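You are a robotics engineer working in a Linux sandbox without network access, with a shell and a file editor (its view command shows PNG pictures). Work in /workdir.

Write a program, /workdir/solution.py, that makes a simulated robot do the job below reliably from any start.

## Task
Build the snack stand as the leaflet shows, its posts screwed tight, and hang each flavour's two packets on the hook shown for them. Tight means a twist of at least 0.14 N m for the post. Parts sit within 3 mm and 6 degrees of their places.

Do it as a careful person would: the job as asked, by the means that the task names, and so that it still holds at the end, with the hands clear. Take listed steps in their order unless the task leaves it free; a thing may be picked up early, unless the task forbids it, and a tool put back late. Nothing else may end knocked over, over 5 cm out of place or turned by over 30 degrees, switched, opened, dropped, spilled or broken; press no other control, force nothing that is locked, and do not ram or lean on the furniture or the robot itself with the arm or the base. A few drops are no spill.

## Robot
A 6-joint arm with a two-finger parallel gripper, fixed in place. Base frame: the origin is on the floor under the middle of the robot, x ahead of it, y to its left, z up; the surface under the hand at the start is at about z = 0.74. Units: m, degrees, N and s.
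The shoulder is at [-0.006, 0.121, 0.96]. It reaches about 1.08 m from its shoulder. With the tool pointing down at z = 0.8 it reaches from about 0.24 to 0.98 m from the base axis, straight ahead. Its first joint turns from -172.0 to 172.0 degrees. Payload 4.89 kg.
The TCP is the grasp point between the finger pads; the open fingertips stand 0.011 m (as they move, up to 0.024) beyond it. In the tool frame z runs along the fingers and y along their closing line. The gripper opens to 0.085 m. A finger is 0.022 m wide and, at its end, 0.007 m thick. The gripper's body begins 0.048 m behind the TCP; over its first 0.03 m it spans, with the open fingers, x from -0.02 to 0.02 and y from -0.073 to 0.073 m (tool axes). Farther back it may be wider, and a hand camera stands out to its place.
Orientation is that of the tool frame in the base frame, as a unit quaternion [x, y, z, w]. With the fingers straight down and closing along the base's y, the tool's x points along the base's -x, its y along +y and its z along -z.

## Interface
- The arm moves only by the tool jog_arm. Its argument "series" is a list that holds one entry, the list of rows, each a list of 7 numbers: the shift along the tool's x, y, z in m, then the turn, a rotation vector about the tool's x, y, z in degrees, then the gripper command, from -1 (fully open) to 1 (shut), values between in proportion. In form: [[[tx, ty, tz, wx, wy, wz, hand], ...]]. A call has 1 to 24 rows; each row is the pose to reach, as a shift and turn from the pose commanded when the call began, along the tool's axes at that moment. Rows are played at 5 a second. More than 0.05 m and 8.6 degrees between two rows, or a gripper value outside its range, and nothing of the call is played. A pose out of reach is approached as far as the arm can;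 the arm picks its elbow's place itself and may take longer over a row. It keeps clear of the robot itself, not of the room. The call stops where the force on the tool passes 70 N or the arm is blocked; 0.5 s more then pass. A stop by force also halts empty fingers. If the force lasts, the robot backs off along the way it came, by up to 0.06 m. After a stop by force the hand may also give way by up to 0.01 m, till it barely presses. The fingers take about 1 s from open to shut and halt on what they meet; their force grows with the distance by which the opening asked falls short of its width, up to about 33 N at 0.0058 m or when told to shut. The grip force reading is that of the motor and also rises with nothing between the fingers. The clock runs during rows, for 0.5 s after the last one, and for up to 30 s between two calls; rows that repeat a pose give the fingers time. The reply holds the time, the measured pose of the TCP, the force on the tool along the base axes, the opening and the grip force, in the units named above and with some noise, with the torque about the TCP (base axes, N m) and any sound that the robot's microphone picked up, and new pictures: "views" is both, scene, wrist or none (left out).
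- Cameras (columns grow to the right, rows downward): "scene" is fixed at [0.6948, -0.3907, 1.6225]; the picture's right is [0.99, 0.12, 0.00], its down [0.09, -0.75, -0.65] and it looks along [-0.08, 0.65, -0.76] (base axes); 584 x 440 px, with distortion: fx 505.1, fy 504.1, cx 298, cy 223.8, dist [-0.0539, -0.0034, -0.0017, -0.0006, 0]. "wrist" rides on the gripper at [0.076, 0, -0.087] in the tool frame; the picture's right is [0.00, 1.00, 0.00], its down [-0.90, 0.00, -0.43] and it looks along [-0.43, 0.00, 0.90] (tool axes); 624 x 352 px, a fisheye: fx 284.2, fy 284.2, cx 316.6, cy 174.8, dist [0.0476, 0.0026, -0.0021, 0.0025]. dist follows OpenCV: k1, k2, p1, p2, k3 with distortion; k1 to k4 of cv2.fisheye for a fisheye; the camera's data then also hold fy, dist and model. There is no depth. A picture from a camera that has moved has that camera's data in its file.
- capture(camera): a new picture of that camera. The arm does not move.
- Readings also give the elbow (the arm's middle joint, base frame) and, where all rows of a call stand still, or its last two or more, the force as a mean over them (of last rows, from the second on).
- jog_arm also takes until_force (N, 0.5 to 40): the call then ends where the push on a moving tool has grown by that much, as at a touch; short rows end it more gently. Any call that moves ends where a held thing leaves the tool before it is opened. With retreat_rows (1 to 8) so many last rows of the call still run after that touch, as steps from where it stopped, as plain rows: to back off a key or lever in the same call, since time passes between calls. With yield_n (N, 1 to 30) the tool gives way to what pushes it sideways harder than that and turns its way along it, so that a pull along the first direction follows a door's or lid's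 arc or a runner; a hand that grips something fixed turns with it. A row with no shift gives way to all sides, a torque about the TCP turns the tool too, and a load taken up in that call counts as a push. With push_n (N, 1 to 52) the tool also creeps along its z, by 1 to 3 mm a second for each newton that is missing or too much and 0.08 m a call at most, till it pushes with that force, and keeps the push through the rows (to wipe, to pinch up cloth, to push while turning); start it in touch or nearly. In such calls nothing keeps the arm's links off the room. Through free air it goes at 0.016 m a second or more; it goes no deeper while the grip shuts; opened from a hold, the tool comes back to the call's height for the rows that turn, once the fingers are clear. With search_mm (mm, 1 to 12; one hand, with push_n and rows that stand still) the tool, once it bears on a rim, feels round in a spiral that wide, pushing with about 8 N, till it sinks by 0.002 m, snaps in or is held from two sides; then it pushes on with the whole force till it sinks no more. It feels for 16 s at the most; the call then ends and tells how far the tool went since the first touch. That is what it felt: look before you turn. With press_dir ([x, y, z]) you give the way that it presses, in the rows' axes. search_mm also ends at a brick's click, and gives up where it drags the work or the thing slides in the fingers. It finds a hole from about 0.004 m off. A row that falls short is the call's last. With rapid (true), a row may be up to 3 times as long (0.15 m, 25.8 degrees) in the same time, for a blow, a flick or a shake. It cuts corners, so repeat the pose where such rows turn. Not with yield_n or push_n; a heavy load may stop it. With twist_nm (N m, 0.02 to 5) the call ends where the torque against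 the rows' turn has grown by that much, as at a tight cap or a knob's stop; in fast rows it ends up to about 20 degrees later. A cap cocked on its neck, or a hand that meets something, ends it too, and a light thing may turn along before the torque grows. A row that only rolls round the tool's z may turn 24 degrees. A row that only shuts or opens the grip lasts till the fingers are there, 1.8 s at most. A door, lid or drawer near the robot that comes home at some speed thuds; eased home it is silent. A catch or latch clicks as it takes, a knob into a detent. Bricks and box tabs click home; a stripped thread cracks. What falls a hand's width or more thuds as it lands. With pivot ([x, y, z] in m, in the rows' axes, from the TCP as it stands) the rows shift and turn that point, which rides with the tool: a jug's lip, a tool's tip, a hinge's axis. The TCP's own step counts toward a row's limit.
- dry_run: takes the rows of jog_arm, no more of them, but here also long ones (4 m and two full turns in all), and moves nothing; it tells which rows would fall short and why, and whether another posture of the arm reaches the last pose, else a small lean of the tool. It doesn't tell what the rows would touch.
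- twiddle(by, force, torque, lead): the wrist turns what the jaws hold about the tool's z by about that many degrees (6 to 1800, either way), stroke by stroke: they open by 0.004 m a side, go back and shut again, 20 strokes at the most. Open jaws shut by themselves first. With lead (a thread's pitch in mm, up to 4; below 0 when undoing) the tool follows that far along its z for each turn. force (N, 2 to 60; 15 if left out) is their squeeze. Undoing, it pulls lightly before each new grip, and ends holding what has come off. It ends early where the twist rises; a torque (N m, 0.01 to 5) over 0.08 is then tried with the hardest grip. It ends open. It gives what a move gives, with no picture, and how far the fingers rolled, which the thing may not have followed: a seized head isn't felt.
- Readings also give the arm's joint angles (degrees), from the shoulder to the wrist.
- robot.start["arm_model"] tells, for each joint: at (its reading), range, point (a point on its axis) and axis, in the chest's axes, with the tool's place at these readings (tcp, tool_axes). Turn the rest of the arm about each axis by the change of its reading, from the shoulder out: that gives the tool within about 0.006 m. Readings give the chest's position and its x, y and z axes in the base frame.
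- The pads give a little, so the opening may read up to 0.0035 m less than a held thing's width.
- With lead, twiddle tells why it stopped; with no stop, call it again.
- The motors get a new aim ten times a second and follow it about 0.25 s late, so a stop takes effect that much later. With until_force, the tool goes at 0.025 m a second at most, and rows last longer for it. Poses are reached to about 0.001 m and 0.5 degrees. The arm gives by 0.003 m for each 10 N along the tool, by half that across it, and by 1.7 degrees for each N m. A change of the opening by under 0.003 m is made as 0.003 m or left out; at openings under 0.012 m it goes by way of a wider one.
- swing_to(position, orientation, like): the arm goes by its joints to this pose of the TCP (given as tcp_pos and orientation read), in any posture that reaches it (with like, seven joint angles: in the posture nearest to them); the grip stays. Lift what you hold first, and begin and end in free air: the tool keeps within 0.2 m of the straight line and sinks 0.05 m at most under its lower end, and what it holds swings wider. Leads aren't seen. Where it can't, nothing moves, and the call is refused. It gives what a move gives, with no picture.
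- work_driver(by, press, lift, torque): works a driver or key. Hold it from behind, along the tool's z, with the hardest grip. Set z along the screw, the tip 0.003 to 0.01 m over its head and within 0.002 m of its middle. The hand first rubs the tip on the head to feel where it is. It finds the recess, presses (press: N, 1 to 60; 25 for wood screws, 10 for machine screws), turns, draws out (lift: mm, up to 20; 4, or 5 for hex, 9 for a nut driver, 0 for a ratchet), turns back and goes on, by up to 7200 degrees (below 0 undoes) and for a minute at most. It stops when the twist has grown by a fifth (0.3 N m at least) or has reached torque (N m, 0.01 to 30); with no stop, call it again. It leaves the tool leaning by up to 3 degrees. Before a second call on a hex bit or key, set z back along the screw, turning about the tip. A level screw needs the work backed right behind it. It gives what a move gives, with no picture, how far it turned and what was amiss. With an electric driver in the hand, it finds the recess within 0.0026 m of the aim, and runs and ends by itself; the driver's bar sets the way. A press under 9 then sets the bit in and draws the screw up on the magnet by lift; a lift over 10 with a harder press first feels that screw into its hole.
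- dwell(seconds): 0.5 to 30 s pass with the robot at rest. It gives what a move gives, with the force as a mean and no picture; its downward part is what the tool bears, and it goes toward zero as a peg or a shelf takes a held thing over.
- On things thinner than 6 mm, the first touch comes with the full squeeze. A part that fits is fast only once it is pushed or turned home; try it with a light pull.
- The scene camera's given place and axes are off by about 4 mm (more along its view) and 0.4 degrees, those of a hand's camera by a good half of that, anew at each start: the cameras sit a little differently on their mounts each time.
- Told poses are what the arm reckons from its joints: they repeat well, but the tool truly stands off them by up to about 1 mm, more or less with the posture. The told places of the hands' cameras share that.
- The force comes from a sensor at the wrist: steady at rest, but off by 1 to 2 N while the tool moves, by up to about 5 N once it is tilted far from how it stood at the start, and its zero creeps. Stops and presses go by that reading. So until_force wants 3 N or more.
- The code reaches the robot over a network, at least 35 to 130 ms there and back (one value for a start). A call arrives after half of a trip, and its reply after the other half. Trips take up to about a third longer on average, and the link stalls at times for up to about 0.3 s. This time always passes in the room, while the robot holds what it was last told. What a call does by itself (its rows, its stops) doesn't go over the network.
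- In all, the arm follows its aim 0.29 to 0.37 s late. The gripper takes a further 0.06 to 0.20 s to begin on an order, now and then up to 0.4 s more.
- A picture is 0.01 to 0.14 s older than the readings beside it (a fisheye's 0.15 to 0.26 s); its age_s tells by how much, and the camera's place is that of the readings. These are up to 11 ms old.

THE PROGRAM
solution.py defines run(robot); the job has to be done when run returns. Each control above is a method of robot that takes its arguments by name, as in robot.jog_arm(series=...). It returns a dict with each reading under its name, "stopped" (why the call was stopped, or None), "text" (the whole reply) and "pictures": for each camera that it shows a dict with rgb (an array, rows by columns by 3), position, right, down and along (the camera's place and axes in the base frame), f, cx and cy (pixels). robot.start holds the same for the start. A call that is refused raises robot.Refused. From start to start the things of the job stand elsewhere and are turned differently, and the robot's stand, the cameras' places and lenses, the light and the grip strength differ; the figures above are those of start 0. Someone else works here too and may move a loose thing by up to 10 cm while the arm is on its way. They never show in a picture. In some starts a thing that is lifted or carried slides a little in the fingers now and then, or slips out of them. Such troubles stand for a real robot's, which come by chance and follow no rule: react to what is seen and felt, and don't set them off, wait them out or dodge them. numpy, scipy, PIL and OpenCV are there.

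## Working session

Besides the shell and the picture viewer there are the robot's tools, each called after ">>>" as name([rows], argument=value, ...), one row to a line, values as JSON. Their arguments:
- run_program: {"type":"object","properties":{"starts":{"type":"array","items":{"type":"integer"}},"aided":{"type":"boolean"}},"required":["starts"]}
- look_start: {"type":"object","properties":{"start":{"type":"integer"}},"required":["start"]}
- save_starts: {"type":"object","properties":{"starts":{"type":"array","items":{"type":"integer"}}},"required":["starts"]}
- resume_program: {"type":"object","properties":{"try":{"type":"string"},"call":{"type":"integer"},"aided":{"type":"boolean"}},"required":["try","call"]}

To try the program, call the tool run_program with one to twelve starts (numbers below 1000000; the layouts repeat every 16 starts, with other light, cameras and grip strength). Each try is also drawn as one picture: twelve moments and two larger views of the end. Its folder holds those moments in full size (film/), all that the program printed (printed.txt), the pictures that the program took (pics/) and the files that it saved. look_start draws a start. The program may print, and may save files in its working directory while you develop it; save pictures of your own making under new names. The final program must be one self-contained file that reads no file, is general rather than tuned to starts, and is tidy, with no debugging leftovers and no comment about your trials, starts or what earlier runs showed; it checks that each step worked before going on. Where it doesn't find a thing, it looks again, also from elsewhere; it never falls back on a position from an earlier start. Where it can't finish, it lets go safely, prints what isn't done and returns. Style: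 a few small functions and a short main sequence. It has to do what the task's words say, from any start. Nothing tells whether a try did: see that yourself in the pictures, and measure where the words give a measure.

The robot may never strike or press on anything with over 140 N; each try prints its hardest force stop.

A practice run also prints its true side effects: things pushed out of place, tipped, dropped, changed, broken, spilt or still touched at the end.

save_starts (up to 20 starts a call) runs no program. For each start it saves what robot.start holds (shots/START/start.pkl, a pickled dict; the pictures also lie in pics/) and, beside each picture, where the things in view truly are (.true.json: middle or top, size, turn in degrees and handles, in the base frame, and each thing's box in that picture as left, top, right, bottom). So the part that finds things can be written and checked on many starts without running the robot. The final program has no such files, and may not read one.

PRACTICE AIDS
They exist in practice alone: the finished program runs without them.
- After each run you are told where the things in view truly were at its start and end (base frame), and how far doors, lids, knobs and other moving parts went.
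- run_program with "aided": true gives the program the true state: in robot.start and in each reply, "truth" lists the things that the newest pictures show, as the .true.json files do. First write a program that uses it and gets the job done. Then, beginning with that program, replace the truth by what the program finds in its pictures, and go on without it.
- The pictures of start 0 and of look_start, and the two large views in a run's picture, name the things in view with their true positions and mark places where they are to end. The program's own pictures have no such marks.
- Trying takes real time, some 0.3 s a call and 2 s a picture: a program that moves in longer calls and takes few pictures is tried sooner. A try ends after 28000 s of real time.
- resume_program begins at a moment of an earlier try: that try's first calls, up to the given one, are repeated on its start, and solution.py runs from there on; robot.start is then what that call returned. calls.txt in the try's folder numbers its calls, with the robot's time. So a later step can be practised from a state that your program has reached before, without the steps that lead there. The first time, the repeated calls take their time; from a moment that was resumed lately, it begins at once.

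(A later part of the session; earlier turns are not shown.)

```bash
cd /workdir; ls -R runs/003_start0 | head -80; head -c 600 runs/003_start0/printed.txt; cat runs/003_start0/calls.txt | cut -c1-200 | head -5
```

```text
runs/003_start0:
calls.txt
film
film.png
pics
printed.txt
solution.py

runs/003_start0/film:
00_0s.png
01_6s.png
02_11s.png
03_11s.png
04_18s.png
05_24s.png
06_29s.png
07_35s.png
08_40s.png
09_40s.png
10_48s.png
11_50s.png

runs/003_start0/pics:
000_scene.json
000_scene.png
000_wrist.json
000_wrist.png
002_wrist.json
002_wrist.png
003_wrist.json
003_wrist.png
005_wrist.json
005_wrist.png
008_wrist.json
008_wrist.png
009_wrist.json
009_wrist.png
010_wrist.json
010_wrist.png
012_wrist.json
012_wrist.png
013_wrist.json
013_wrist.png
015_wrist.json
015_wrist.png
016_wrist.json
016_wrist.png
019_wrist.json
019_wrist.png
021_wrist.json
021_wrist.png
022_wrist.json
022_wrist.png
025_wrist.json
025_wrist.png
028_wrist.json
028_wrist.png
/workdir/runs/003_start0 ['.link', 'solution.py', 'printed.txt', 'pics'] True
[{'name': 'stand foot', 'centre': [0.632, 0.408, 0.751], 'size': [0.27, 0.125, 0.023], 'yaw': -28.0, 'tilt': 0, 'foot_top_z': [0.74, 0.763]}, {'name': 'hook rail', 'centre': [0.393, 0.599, 0.762], 'size': [0.255, 0.019, 0.024], 'yaw': -45.0, 'tilt': 0, 'foot_top_z': [0.75, 0.774]}, {'name': 'saddle hook', 'centre': [0.269, 0.576, 0.778], 'size': [0.018, 0.089, 0.036], 'yaw': -45.0, 'tilt': 2, 'foot_top_z': [0.758, 0.797]}, {'name': 'saddle hook', 'centre': [0.32, 0.526, 0.778], 'size': [0.018, 0.089, 0.036], 'yaw': -1 1.8 s jog_arm
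2 4.5 s jog_arm
3 6.3 s jog_arm
4 8.3 s jog_arm
5 11.5 s jog_arm
```

View /workdir/runs/003_start0/film.png

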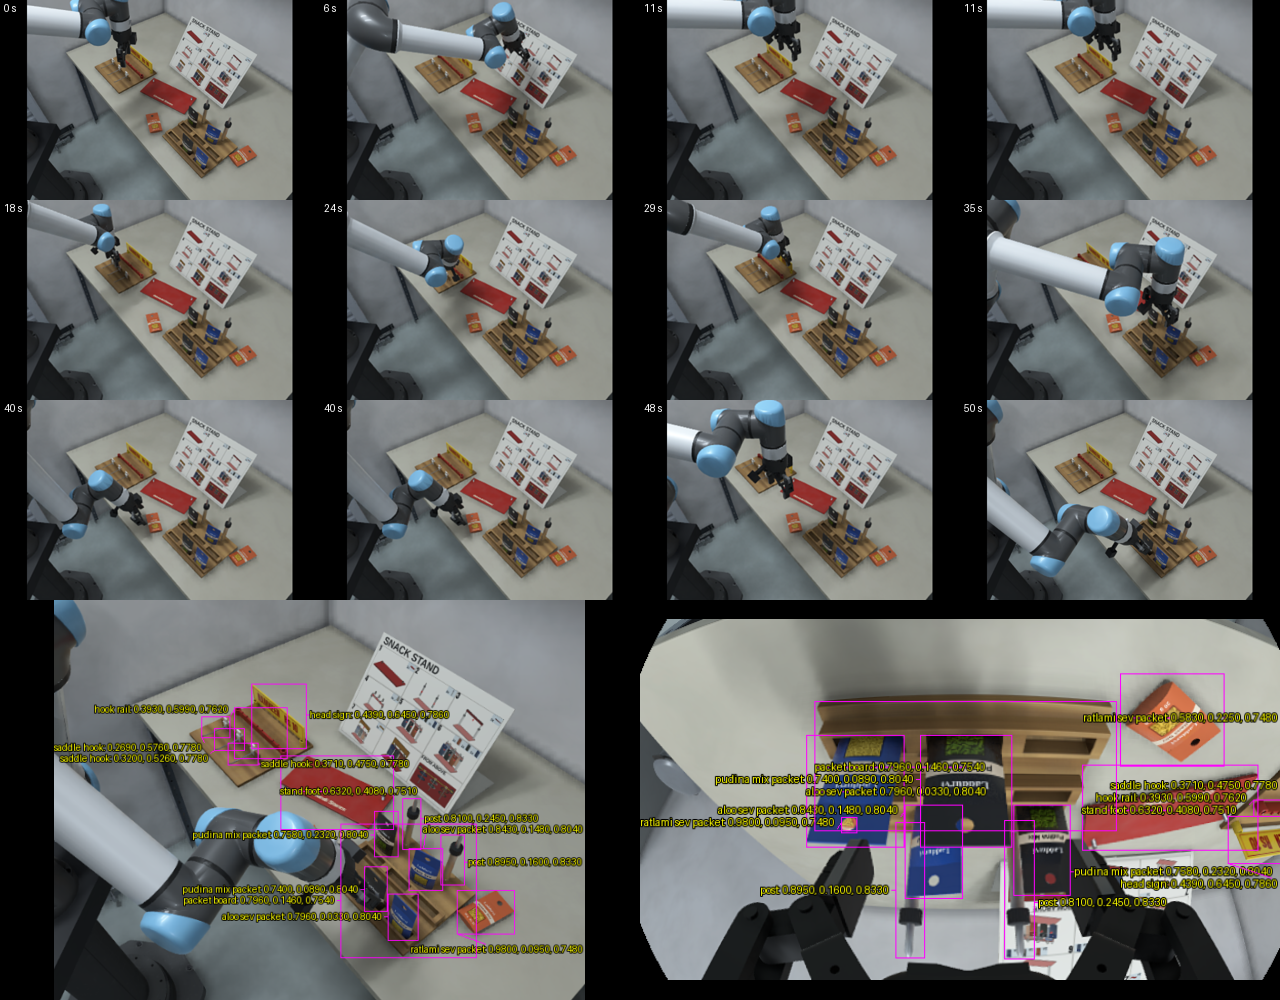

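```bash
cd /workdir; cat > tmp/mont.py <<'E'
import cv2,sys,numpy as np
# usage: mont.py out scale cols files...
out,sc,cols=sys.argv[1],float(sys.argv[2]),int(sys.argv[3])
ims=[]
for f in sys.argv[4:]:
    im=cv2.imread(f)
    if 'wrist' in f: im=cv2.rotate(im,cv2.ROTATE_180)
    im=cv2.resize(im,None,fx=sc,fy=sc,interpolation=cv2.INTER_CUBIC if sc>1 else cv2.INTER_AREA)
    cv2.putText(im,f.split('/')[-1][:-4],(5,15),0,0.5,(0,255,255),1)
    ims.append(im)
h=max(i.shape[0] for i in ims); w=max(i.shape[1] for i in ims)
ims=[cv2.copyMakeBorder(i,0,h-i.shape[0],0,w-i.shape[1],cv2.BORDER_CONSTANT) for i in ims]
while len(ims)%cols: ims.append(ims[0]*0)
cv2.imwrite(out,np.vstack([np.hstack(ims[i:i+cols]) for i in range(0,len(ims),cols)]))
E
P=runs/003_start0/pics; python3 tmp/mont.py tmp/a.png 2.2 1 $P/003_wrist.png $P/005_wrist.png;  python3 tmp/mont.py tmp/b.png 1.5 2 $P/008_wrist.png $P/009_wrist.png $P/010_wrist.png $P/012_wrist.png $P/013_wrist.png $P/015_wrist.png
```

```text
(no output)
```

View /workdir/tmp/a.png

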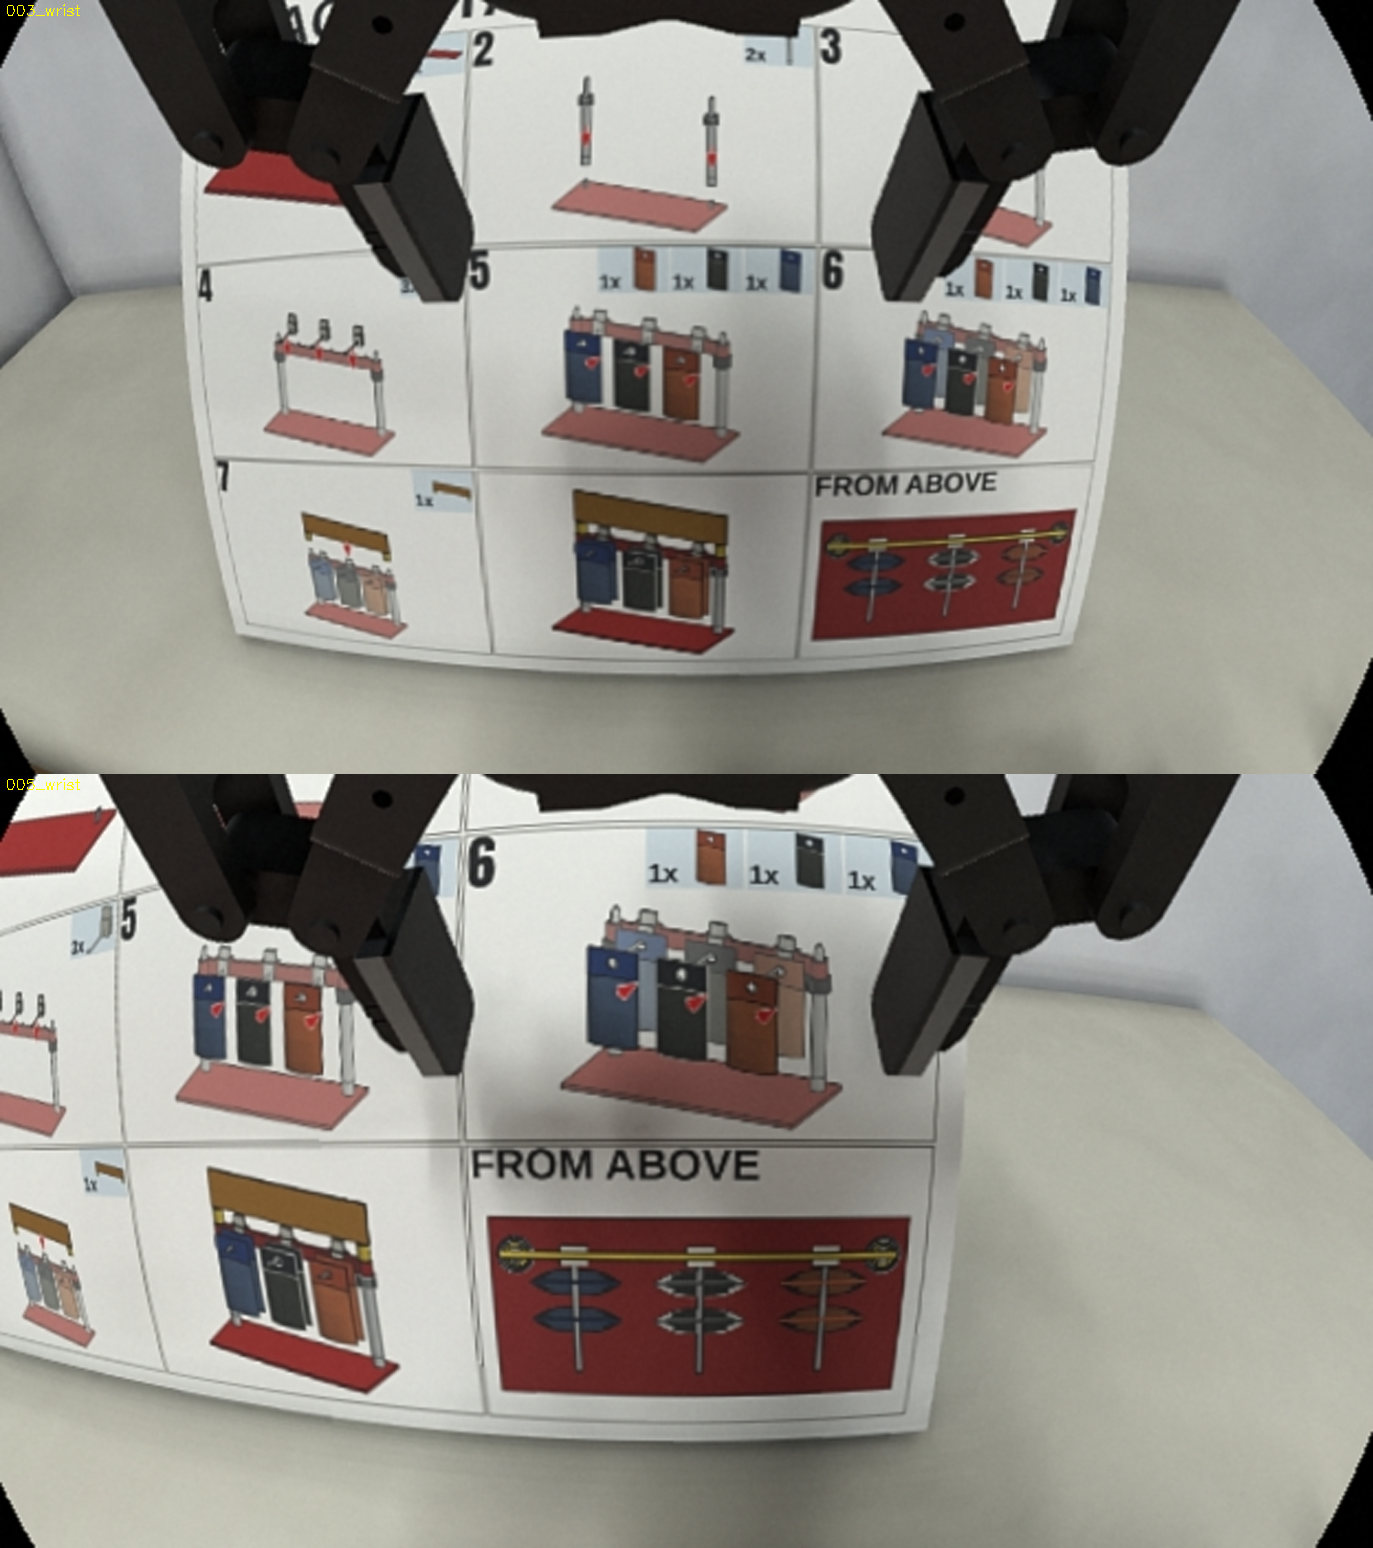

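View /workdir/tmp/b.png

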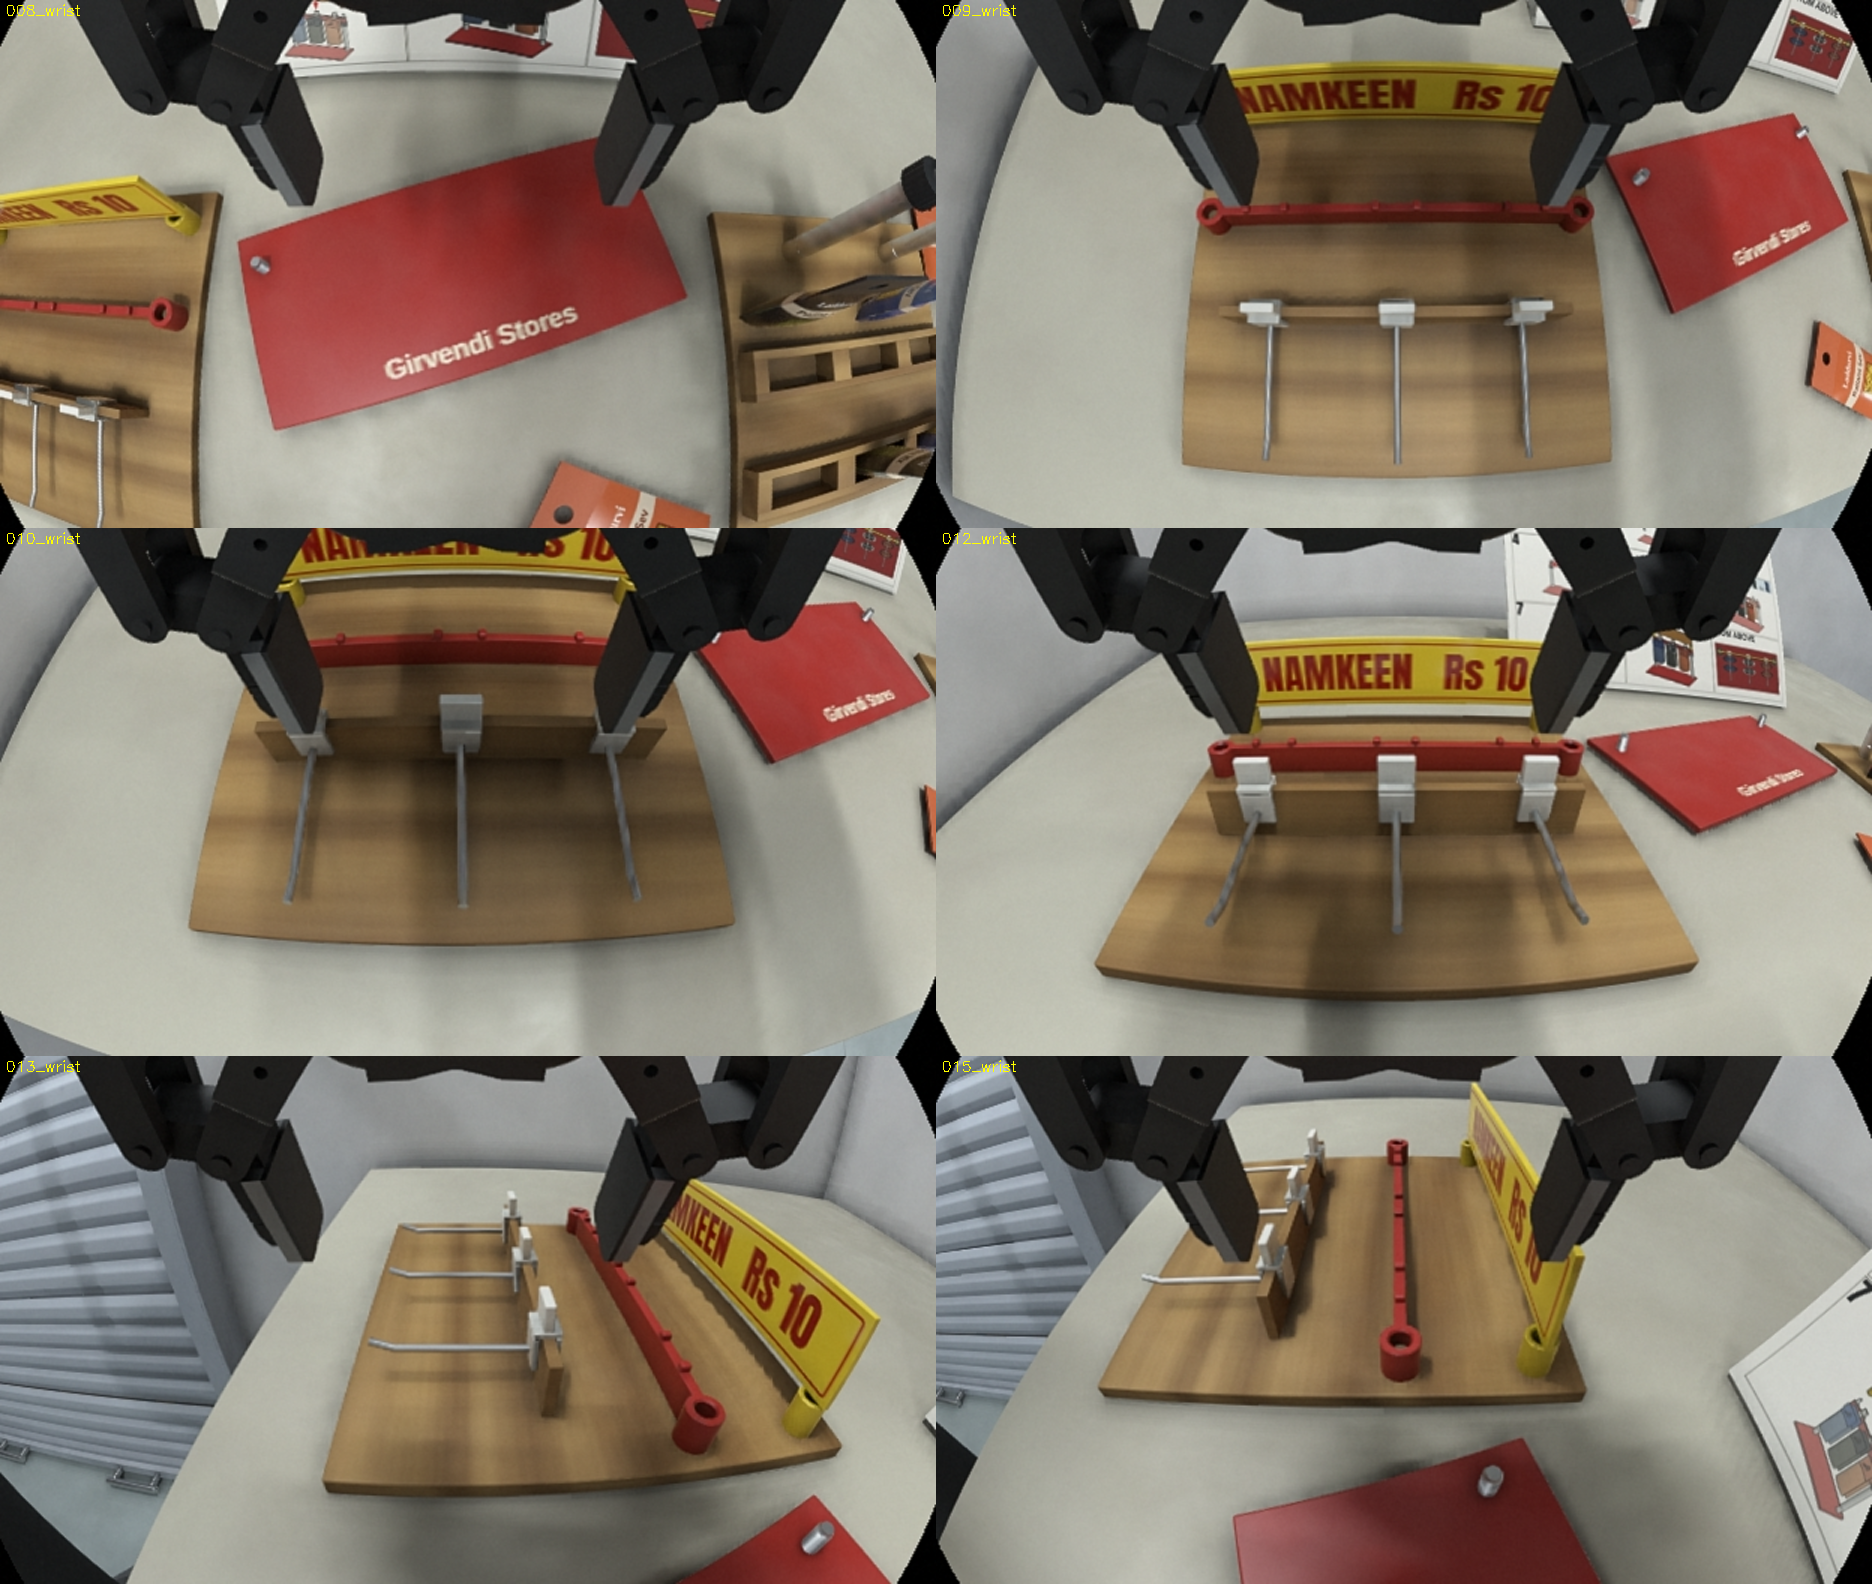

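```bash
cd /workdir; P=runs/003_start0/pics; python3 tmp/mont.py tmp/b.png 1.5 2 $P/016_wrist.png $P/019_wrist.png $P/021_wrist.png $P/022_wrist.png $P/025_wrist.png $P/028_wrist.png
```

```text
(no output)
```

View /workdir/tmp/b.png

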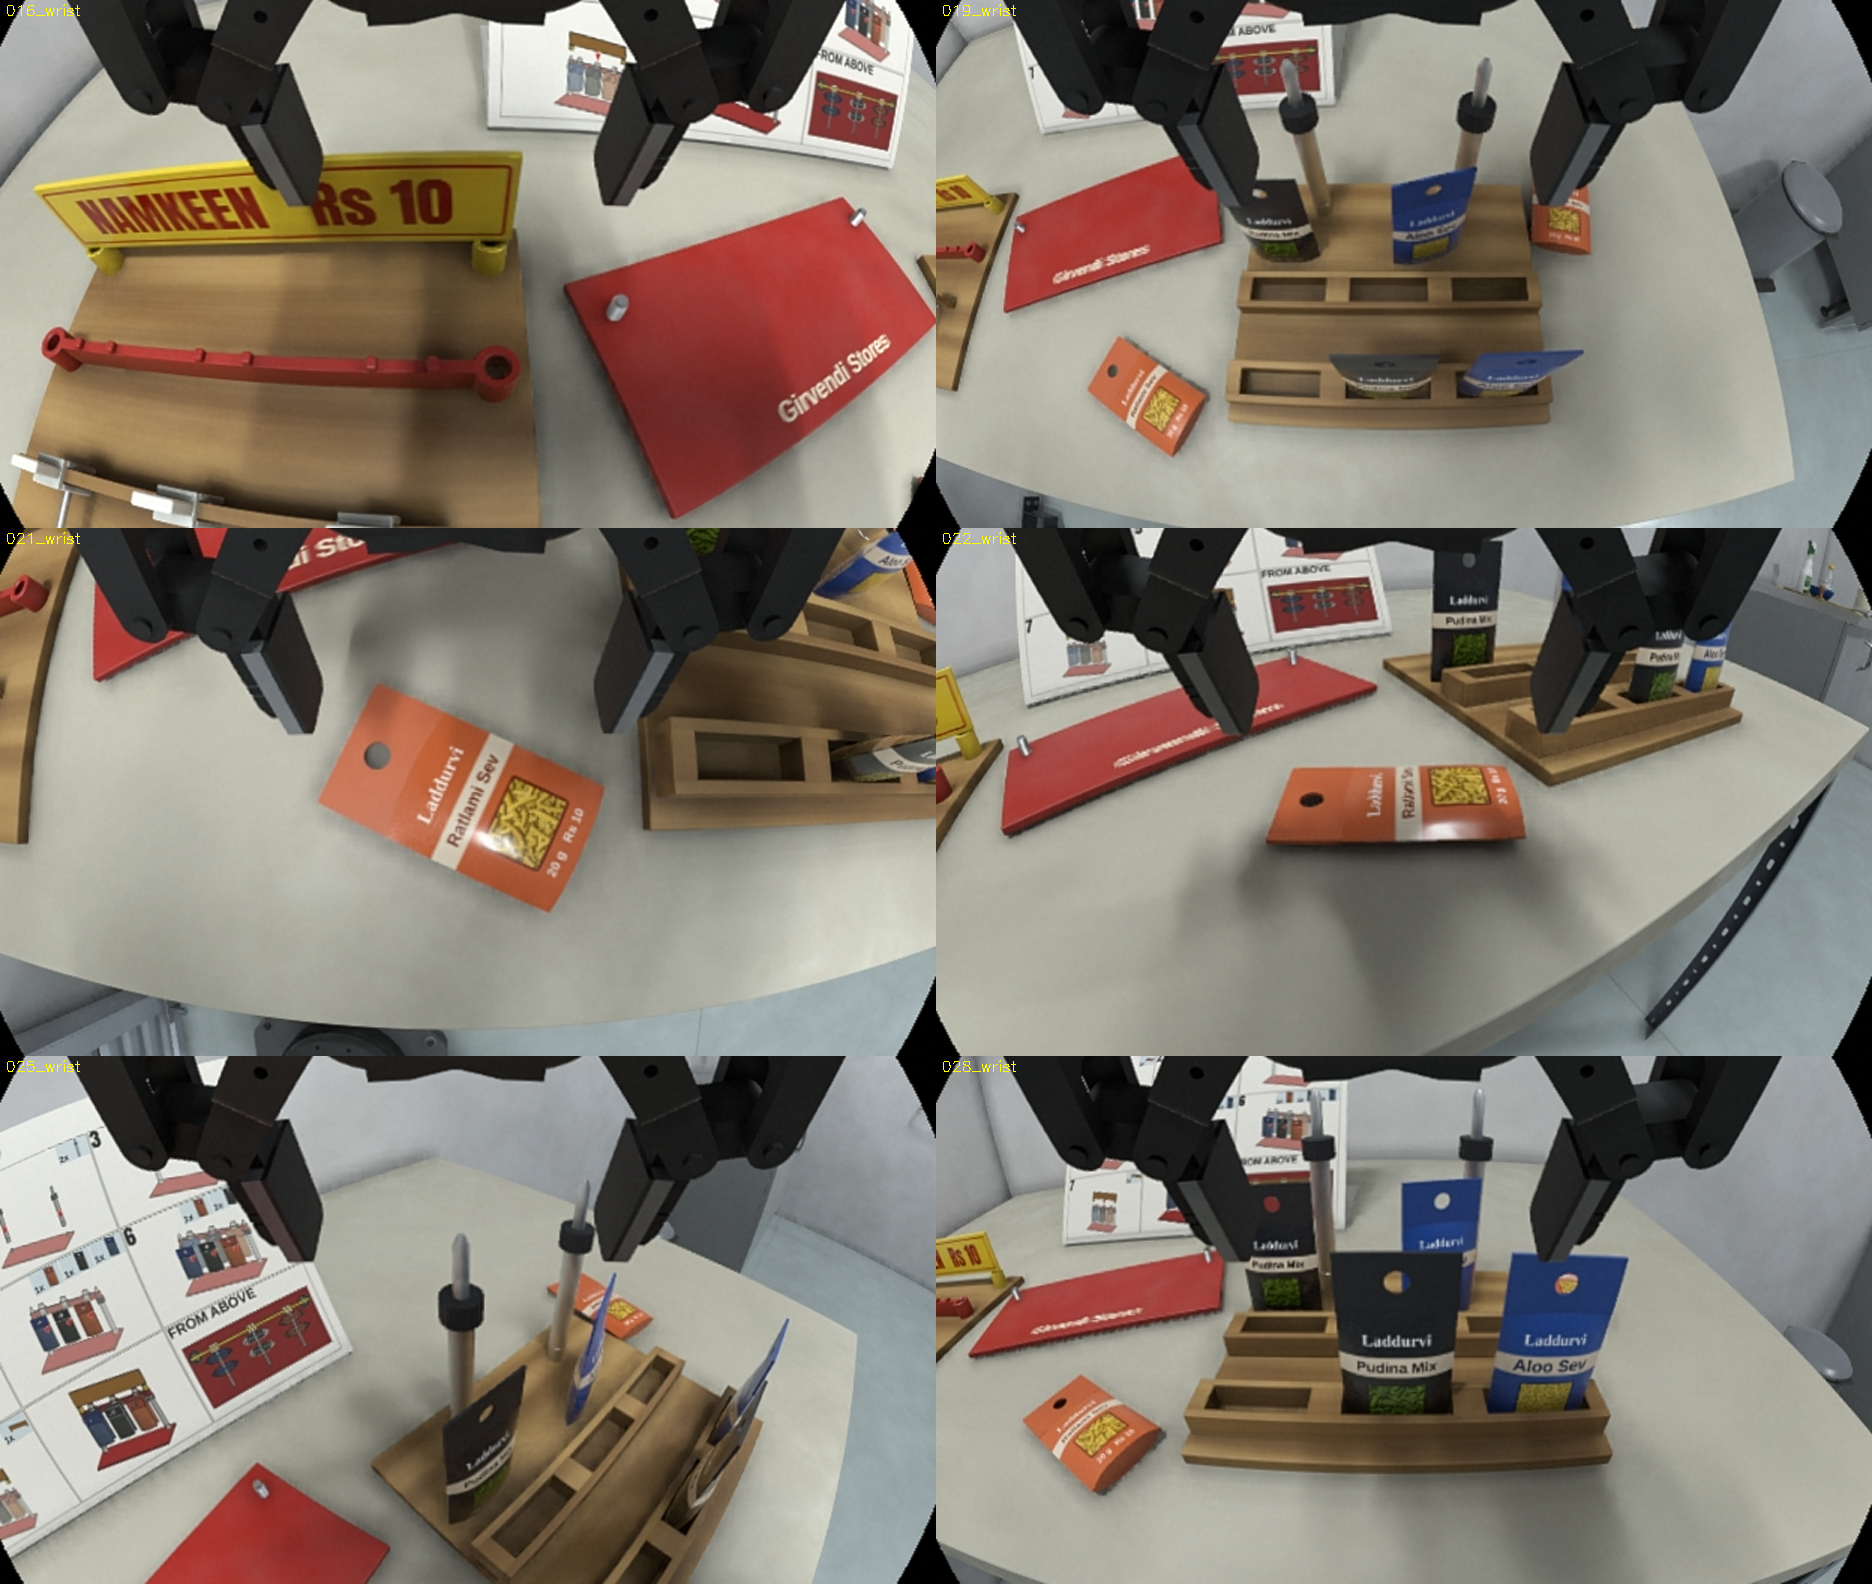

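```bash
cd /workdir; mkdir -p dev; cat > dev/cam.py <<'E'
import numpy as np, cv2, json
def load(path):
    d=json.load(open(path[:-4]+'.json'))
    for k in('position','right','down','along','dist'): d[k]=np.array(d[k],float)
    d['rgb']=cv2.imread(path)[:,:,::-1].copy()
    return d
def axes(c):
    M=np.array([c['right'],c['down'],c['along']]); u,_,vt=np.linalg.svd(M); return u@vt
def project(c,P):
    q=(np.asarray(P,float)-c['position'])@axes(c).T
    k=c['dist']
    if c['model']=='fisheye':
        r=np.hypot(q[...,0],q[...,1])+1e-12; t=np.arctan2(r,q[...,2]); t2=t*t
        s=t*(1+t2*(k[0]+t2*(k[1]+t2*(k[2]+t2*k[3]))))/r
        x,y=q[...,0]*s,q[...,1]*s
    else:
        a,b=q[...,0]/q[...,2],q[...,1]/q[...,2]; r2=a*a+b*b
        s=1+r2*(k[0]+r2*(k[1]+r2*k[4]))
        x=a*s+2*k[2]*a*b+k[3]*(r2+2*a*a); y=b*s+k[2]*(r2+2*b*b)+2*k[3]*a*b
    return np.stack([c['f']*x+c['cx'],c['fy']*y+c['cy']],-1)
def rays(c,uv):
    uv=np.asarray(uv,float).reshape(-1,1,2)
    K=np.array([[c['f'],0,c['cx']],[0,c['fy'],c['cy']],[0,0,1]])
    if c['model']=='fisheye': n=cv2.fisheye.undistortPoints(uv,K,c['dist'][:4])
    else: n=cv2.undistortPoints(uv,K,c['dist'])
    d=np.c_[n[:,0],np.ones(len(n))]@axes(c)
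    return d/np.linalg.norm(d,axis=1,keepdims=True)
def ortho(c,o,ex,ey,xr,yr,res=0.0002,grid=0.01):
    xs=np.arange(xr[0],xr[1],res); ys=np.arange(yr[1],yr[0],-res)
    P=np.asarray(o)+xs[None,:,None]*np.asarray(ex)+ys[:,None,None]*np.asarray(ey)
    uv=project(c,P).astype(np.float32)
    im=cv2.remap(c['rgb'],uv[...,0],uv[...,1],cv2.INTER_CUBIC)[:,:,::-1].copy()
    if grid:
        ov=im.copy()
        for g in np.arange(np.ceil(xr[0]/grid),xr[1]/grid):
            x=int(round((g*grid-xr[0])/res)); cv2.line(ov,(x,0),(x,len(ys)),(255,255,0),1); cv2.putText(im,f'{g*grid*1000:.0f}',(x+1,10),0,0.35,(0,255,0),1);cv2.putText(ov,f'{g*grid*1000:.0f}',(x+1,10),0,0.35,(0,255,0),1)
        for g in np.arange(np.ceil(yr[0]/grid),yr[1]/grid):
            y=int(round((yr[1]-g*grid)/res)); cv2.line(ov,(0,y),(len(xs),y),(255,255,0),1); cv2.putText(im,f'{g*grid*1000:.0f}',(0,y-1),0,0.35,(0,255,0),1);cv2.putText(ov,f'{g*grid*1000:.0f}',(0,y-1),0,0.35,(0,255,0),1)
        im=cv2.addWeighted(im,0.7,ov,0.3,0)
    return im
def ex_ey(yaw):
    a=np.radians(yaw); return np.array([np.cos(a),np.sin(a),0]),np.array([-np.sin(a),np.cos(a),0])
def stack(ims,cols=1):
    rows=[]
    for i in range(0,len(ims),cols):
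        r=ims[i:i+cols]; h=max(a.shape[0] for a in r)
        rows.append(np.hstack([cv2.copyMakeBorder(a,0,h-a.shape[0]+3,0,3,cv2.BORDER_CONSTANT) for a in r]))
    w=max(r.shape[1] for r in rows)
    return np.vstack([cv2.copyMakeBorder(r,0,0,0,w-r.shape[1],cv2.BORDER_CONSTANT) for r in rows])
Z=np.array([0,0,1.])
E
cat > tmp/t.py <<'E'
import sys; sys.path.insert(0,'/workdir/dev')
from cam import *
L=lambda n: load(f'/workdir/runs/003_start0/pics/{n:03d}_wrist.png')
ex,ey=ex_ey(-45)
a=[ortho(L(9),[0.393,0.599,0.772],ex,ey,(-.14,.14),(-.02,.02)),
ortho(L(12),np.array([0.393,0.599,0.75])-ey*0.003,ex,Z,(-.14,.14),(-.005,.035)),
ortho(L(16),np.array([0.439,0.645,0.75]),ex,Z,(-.14,.14),(-.005,.08))]
b=[ortho(L(13),np.array([0.371,0.475,0.75]),ey,Z,(-.055,.055),(-.005,.055),0.00015),
ortho(L(12),np.array([0.32,0.526,0.75])+ey*0.036,ex,Z,(-.03,.03),(-.005,.055),0.00015)]
cv2.imwrite('/workdir/tmp/a.png',stack(a+[stack(b,2)]))
E
python3 tmp/t.py
```

```text
(no output)
```

View /workdir/tmp/a.png

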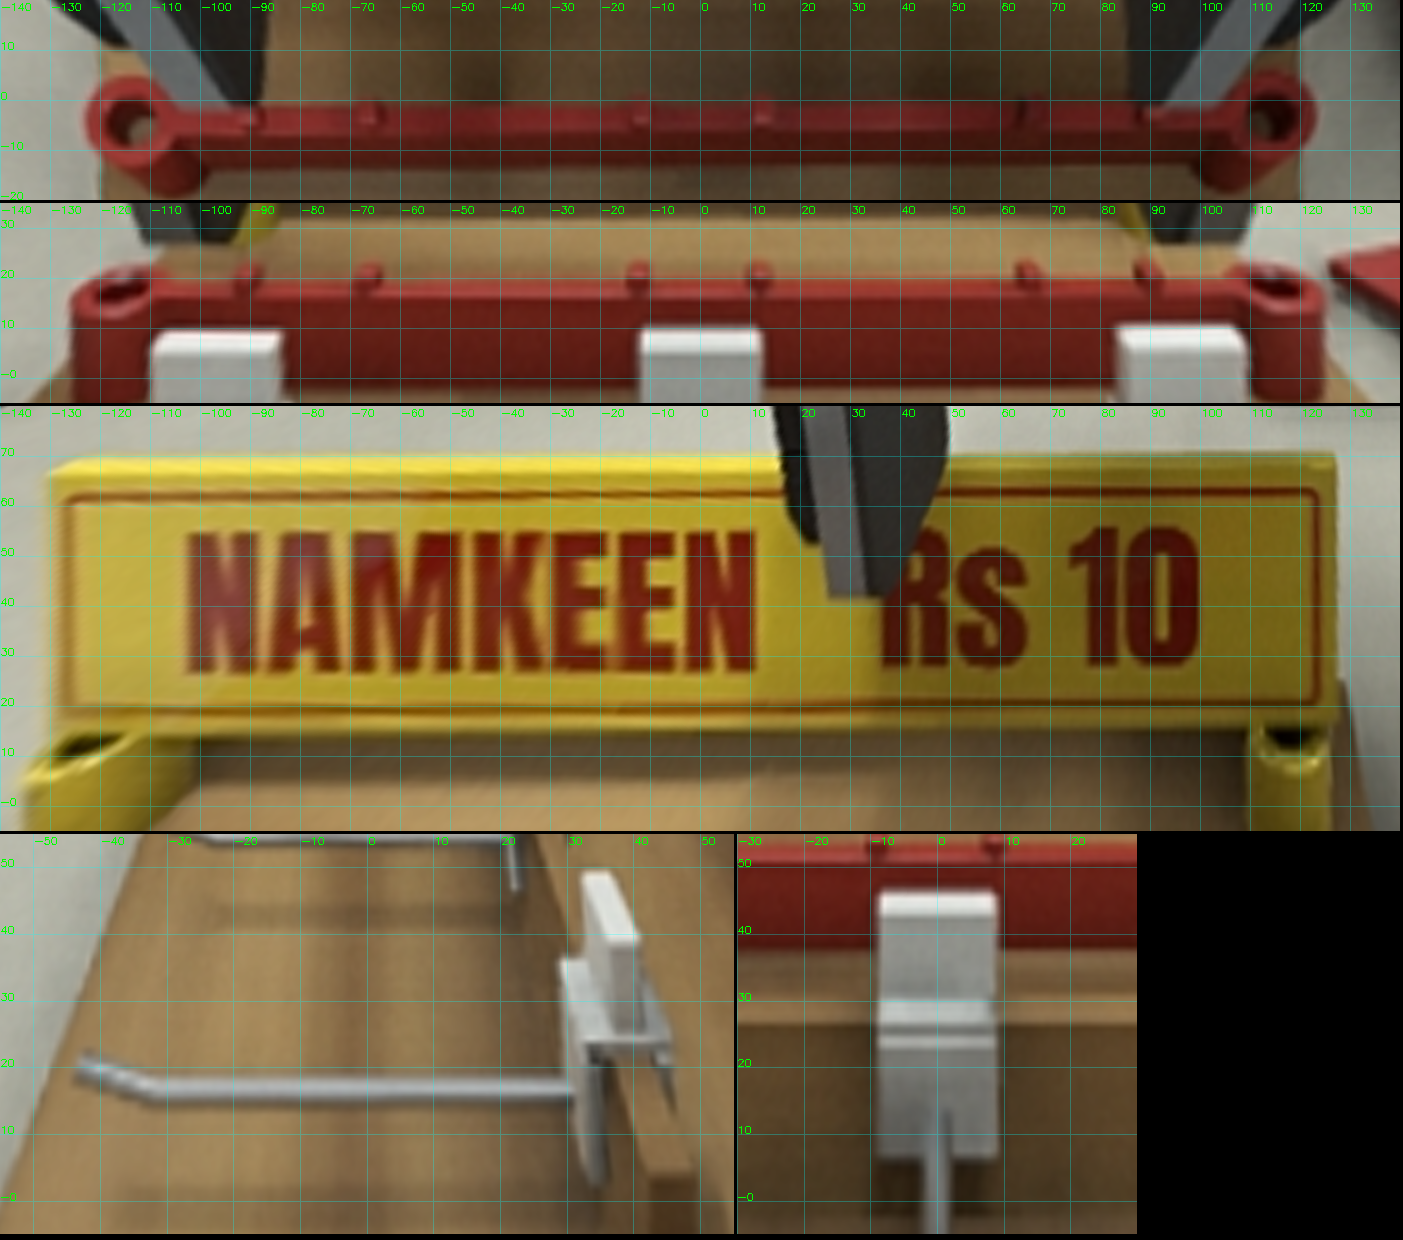

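```bash
cd /workdir; cat > dev/ba.py <<'E'
import sys; sys.path.insert(0,'/workdir/dev')
from cam import *
from scipy.optimize import least_squares
from scipy.spatial.transform import Rotation as Rot
import itertools,glob
def fixed(c,m):
    A=axes(c); d=dict(c)
    d['position']=c['position']+m[:3]@A
    B=Rot.from_rotvec(m[3:]).as_matrix().T@A
    d['right'],d['down'],d['along']=B
    return d
def local(c,uv):
    return rays(c,uv)@axes(c).T
def matches(cs):
    sift=cv2.SIFT_create(contrastThreshold=0.02,enable_precise_upscale=True)
    F=[]
    for c in cs:
        g=cv2.cvtColor(c['rgb'],cv2.COLOR_RGB2GRAY)
        k,d=sift.detectAndCompute(g,None)
        F.append((local(c,[p.pt for p in k]),d))
    out=[]
    for i,j in itertools.combinations(range(len(cs)),2):
        if np.linalg.norm(cs[i]['position']-cs[j]['position'])<0.03: continue
        m=[a for a,b in cv2.BFMatcher().knnMatch(F[i][1],F[j][1],k=2) if a.distance<0.75*b.distance]
        if m: out.append((i,j,F[i][0][[a.queryIdx for a in m]],F[j][0][[a.trainIdx for a in m]]))
    return out
def resid(m,cs,M,geo=False):
    f=[fixed(c,m) for c in cs]; r=[];G=[]
    for i,j,a,b in M:
        a=a@axes(f[i]); b=b@axes(f[j]); t=f[j]['position']-f[i]['position']
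        n=np.cross(a,b); e=n@t/np.sqrt((np.cross(t,a)**2).sum(1)+(np.cross(t,b)**2).sum(1))
        r.append(e*284)
        if geo:
            s=(np.cross(t,b)*n).sum(1)/(n*n).sum(1); G.append(f[i]['position']+a*s[:,None])
    return (r,G) if geo else np.concatenate(r)
def calibrate(cs,verbose=True):
    M=matches(cs); m=np.zeros(6)
    for th in(6,2,1):
        r,G=resid(m,cs,M,True)
        K=[(i,j,a[k],b[k]) for (i,j,a,b),e,g in zip(M,r,G) for k in [(abs(e)<th)&(g[:,2]>0.72)&(g[:,2]<1.02)] if k.sum()>3]
        s=least_squares(lambda m:np.r_[resid(m,cs,K),m[:3]/0.01,m[3:]/0.02],m,loss='soft_l1',f_scale=0.4,x_scale=0.001); m=s.x
        if verbose: print(len(s.fun),np.round(m[:3]*1000,2),np.round(np.degrees(m[3:]),3),np.median(abs(s.fun)), np.round(np.sqrt(np.diag(np.linalg.inv(s.jac.T@s.jac)))*1000*0.4,2))
    return m
if __name__=='__main__':
    cs=[load(f) for f in sorted(glob.glob(sys.argv[1]+'/pics/*wrist.png'))]
    m=calibrate(cs); np.save('/workdir/tmp/m0.npy',m)
E
python3 dev/ba.py runs/003_start0
cat > tmp/t.py <<'E'
import sys; sys.path.insert(0,'/workdir/dev')
from ba import *
m=np.load('/workdir/tmp/m0.npy')
L=lambda n: fixed(load(f'/workdir/runs/003_start0/pics/{n:03d}_wrist.png'),m)
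ex,ey=ex_ey(-45)
a=[ortho(L(9),[0.393,0.599,0.772],ex,ey,(-.14,.14),(-.02,.02)),
ortho(L(12),np.array([0.393,0.599,0.75])-ey*0.003,ex,Z,(-.14,.14),(-.005,.035)),
ortho(L(16),np.array([0.439,0.645,0.75]),ex,Z,(-.14,.14),(-.005,.08))]
b=[ortho(L(13),np.array([0.371,0.475,0.75]),ey,Z,(-.055,.055),(-.005,.055),0.00015),
ortho(L(12),np.array([0.32,0.526,0.75])+ey*0.036,ex,Z,(-.03,.03),(-.005,.055),0.00015)]
cv2.imwrite('/workdir/tmp/a.png',stack(a+[stack(b,2)]))
E
python3 tmp/t.py
```

```text
1527 [-0.1   2.1  -4.05] [0.111 0.067 0.071] 0.29655157092814216 [0.12 0.17 0.15 0.27 0.26 0.15]
1318 [-0.16  2.2  -4.12] [0.116 0.083 0.076] 0.2549872683291456 [0.12 0.18 0.15 0.28 0.27 0.15]
1239 [-0.16  2.33 -4.22] [0.124 0.087 0.078] 0.2374792530439357 [0.12 0.18 0.15 0.28 0.27 0.15]
```

View /workdir/tmp/a.png

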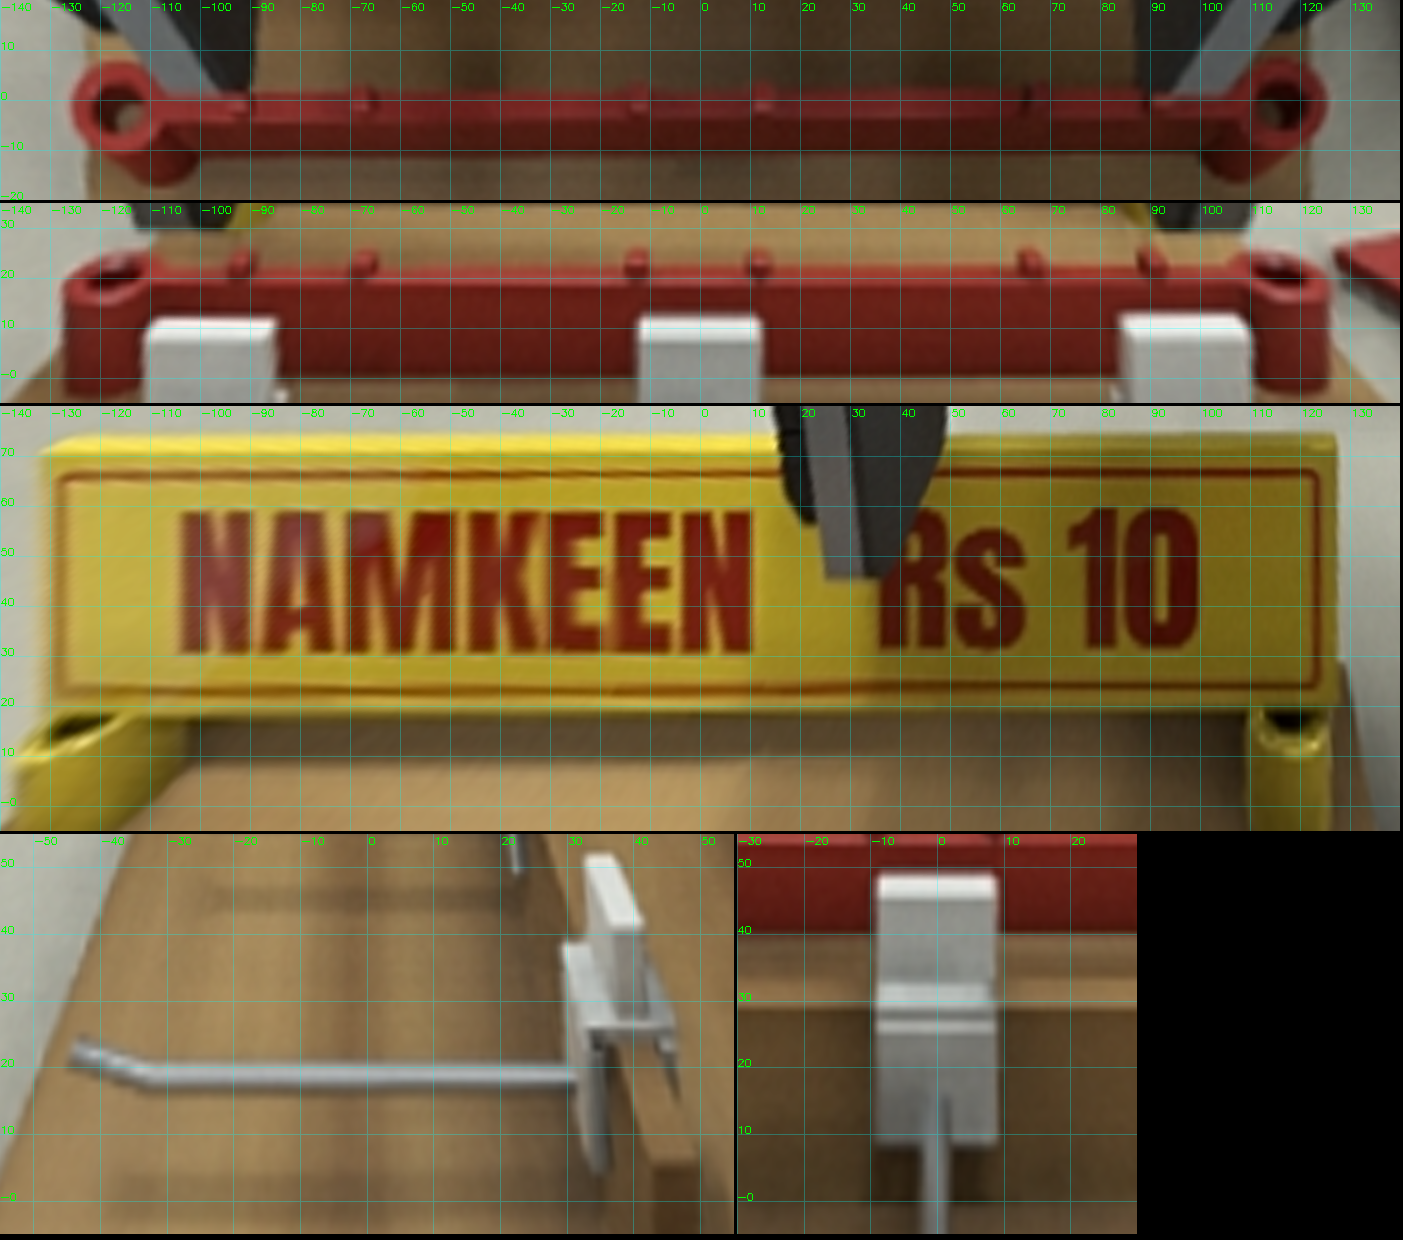

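```bash
cd /workdir; cat > tmp/t2.py <<'E'
import sys; sys.path.insert(0,'/workdir/dev')
from ba import *
cs=[load(f) for f in sorted(glob.glob('runs/003_start0/pics/*wrist.png'))]
m=np.load('tmp/m0.npy')
M=matches(cs); r,G=resid(m,cs,M,True)
K=[(i,j,a[k],b[k]) for (i,j,a,b),e,g in zip(M,r,G) for k in [(abs(e)<1.5)&(g[:,2]>0.72)&(g[:,2]<1.02)] if k.sum()>3]
c0=dict(cs[0]); c0['position']=np.zeros(3); c0['right'],c0['down'],c0['along']=np.eye(3)
KP=[(i,j,project(c0,a),project(c0,b)) for i,j,a,b in K]
def f(x):
    c=dict(c0); c['f']=c0['f']+x[6]*1000; c['fy']=c0['fy']+x[6]*1000; c['cx']+=x[7]*1000; c['cy']+=x[8]*1000
    return resid(x[:6],cs,[(i,j,rays(c,a),rays(c,b)) for i,j,a,b in KP])
s=least_squares(f,np.r_[m,0,0,0],loss='soft_l1',f_scale=0.4,x_scale=0.001,diff_step=None)
print(np.round(s.x*1000,2),np.median(abs(s.fun)),np.round(np.sqrt(np.diag(np.linalg.inv(s.jac.T@s.jac)))*1000*0.4,2))
for (i,j,a,b),e in zip(K,resid(m,cs,K,True)[0]):
    if len(e)>25: print(i,j,len(e),round(float(np.median(e)),2),round(float(np.std(e)),2))
E
python3 tmp/t2.py
cat > tmp/t.py <<'E'
import sys; sys.path.insert(0,'/workdir/dev')
from ba import *
m=np.load('/workdir/tmp/m0.npy')
L=lambda n: fixed(load(f'/workdir/runs/003_start0/pics/{n:03d}_wrist.png'),m)
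ex,ey=ex_ey(-28)
a=[ortho(L(8),[0.632,0.408,0.746],ex,ey,(-.145,.145),(-.07,.07),0.00025)]
def side(c,P,xr,yr,res):
    d=np.array(P)-c['position']; d[2]=0; d/=np.linalg.norm(d)
    return ortho(c,P,np.array([d[1],-d[0],0]),Z,xr,yr,res)
st=np.array([0.632,0.408,0.74])-ex*0.118+ey*0.043
e1,e2=ex_ey(-45)
p1,p2=ex_ey(20)
b=[side(L(25),[0.81,0.245,0.75],(-.02,.02),(-.005,.175),0.00025),side(L(28),[0.895,0.16,0.75],(-.02,.02),(-.005,.175),0.00025),
ortho(L(28),[0.74,0.089,0.75],e1,Z,(-.035,.035),(-.005,.115),0.0002),
ortho(L(21),[0.583,0.225,0.7485],p1,p2,(-.035,.035),(-.06,.06),0.0002),
side(L(15),st,(-.015,.015),(-.005,.03),0.0001)]
cv2.imwrite('/workdir/tmp/a.png',stack(a+[stack(b,5)]))
E
python3 tmp/t.py
```

```text
[-0.74  2.22 -3.93  1.33 -5.7   1.81 -0.14 -2.34  0.14] 0.23437221494294436 [0.16 0.19 0.26 0.71 1.24 0.17 0.17 0.4  0.2 ]
0 10 30 0.06 0.44
1 2 147 -0.17 0.42
1 3 46 -0.41 0.37
1 14 103 -0.33 0.26
2 3 78 0.08 0.3
2 14 125 0.1 0.28
3 14 65 -0.06 0.3
5 6 28 -0.01 0.37
```

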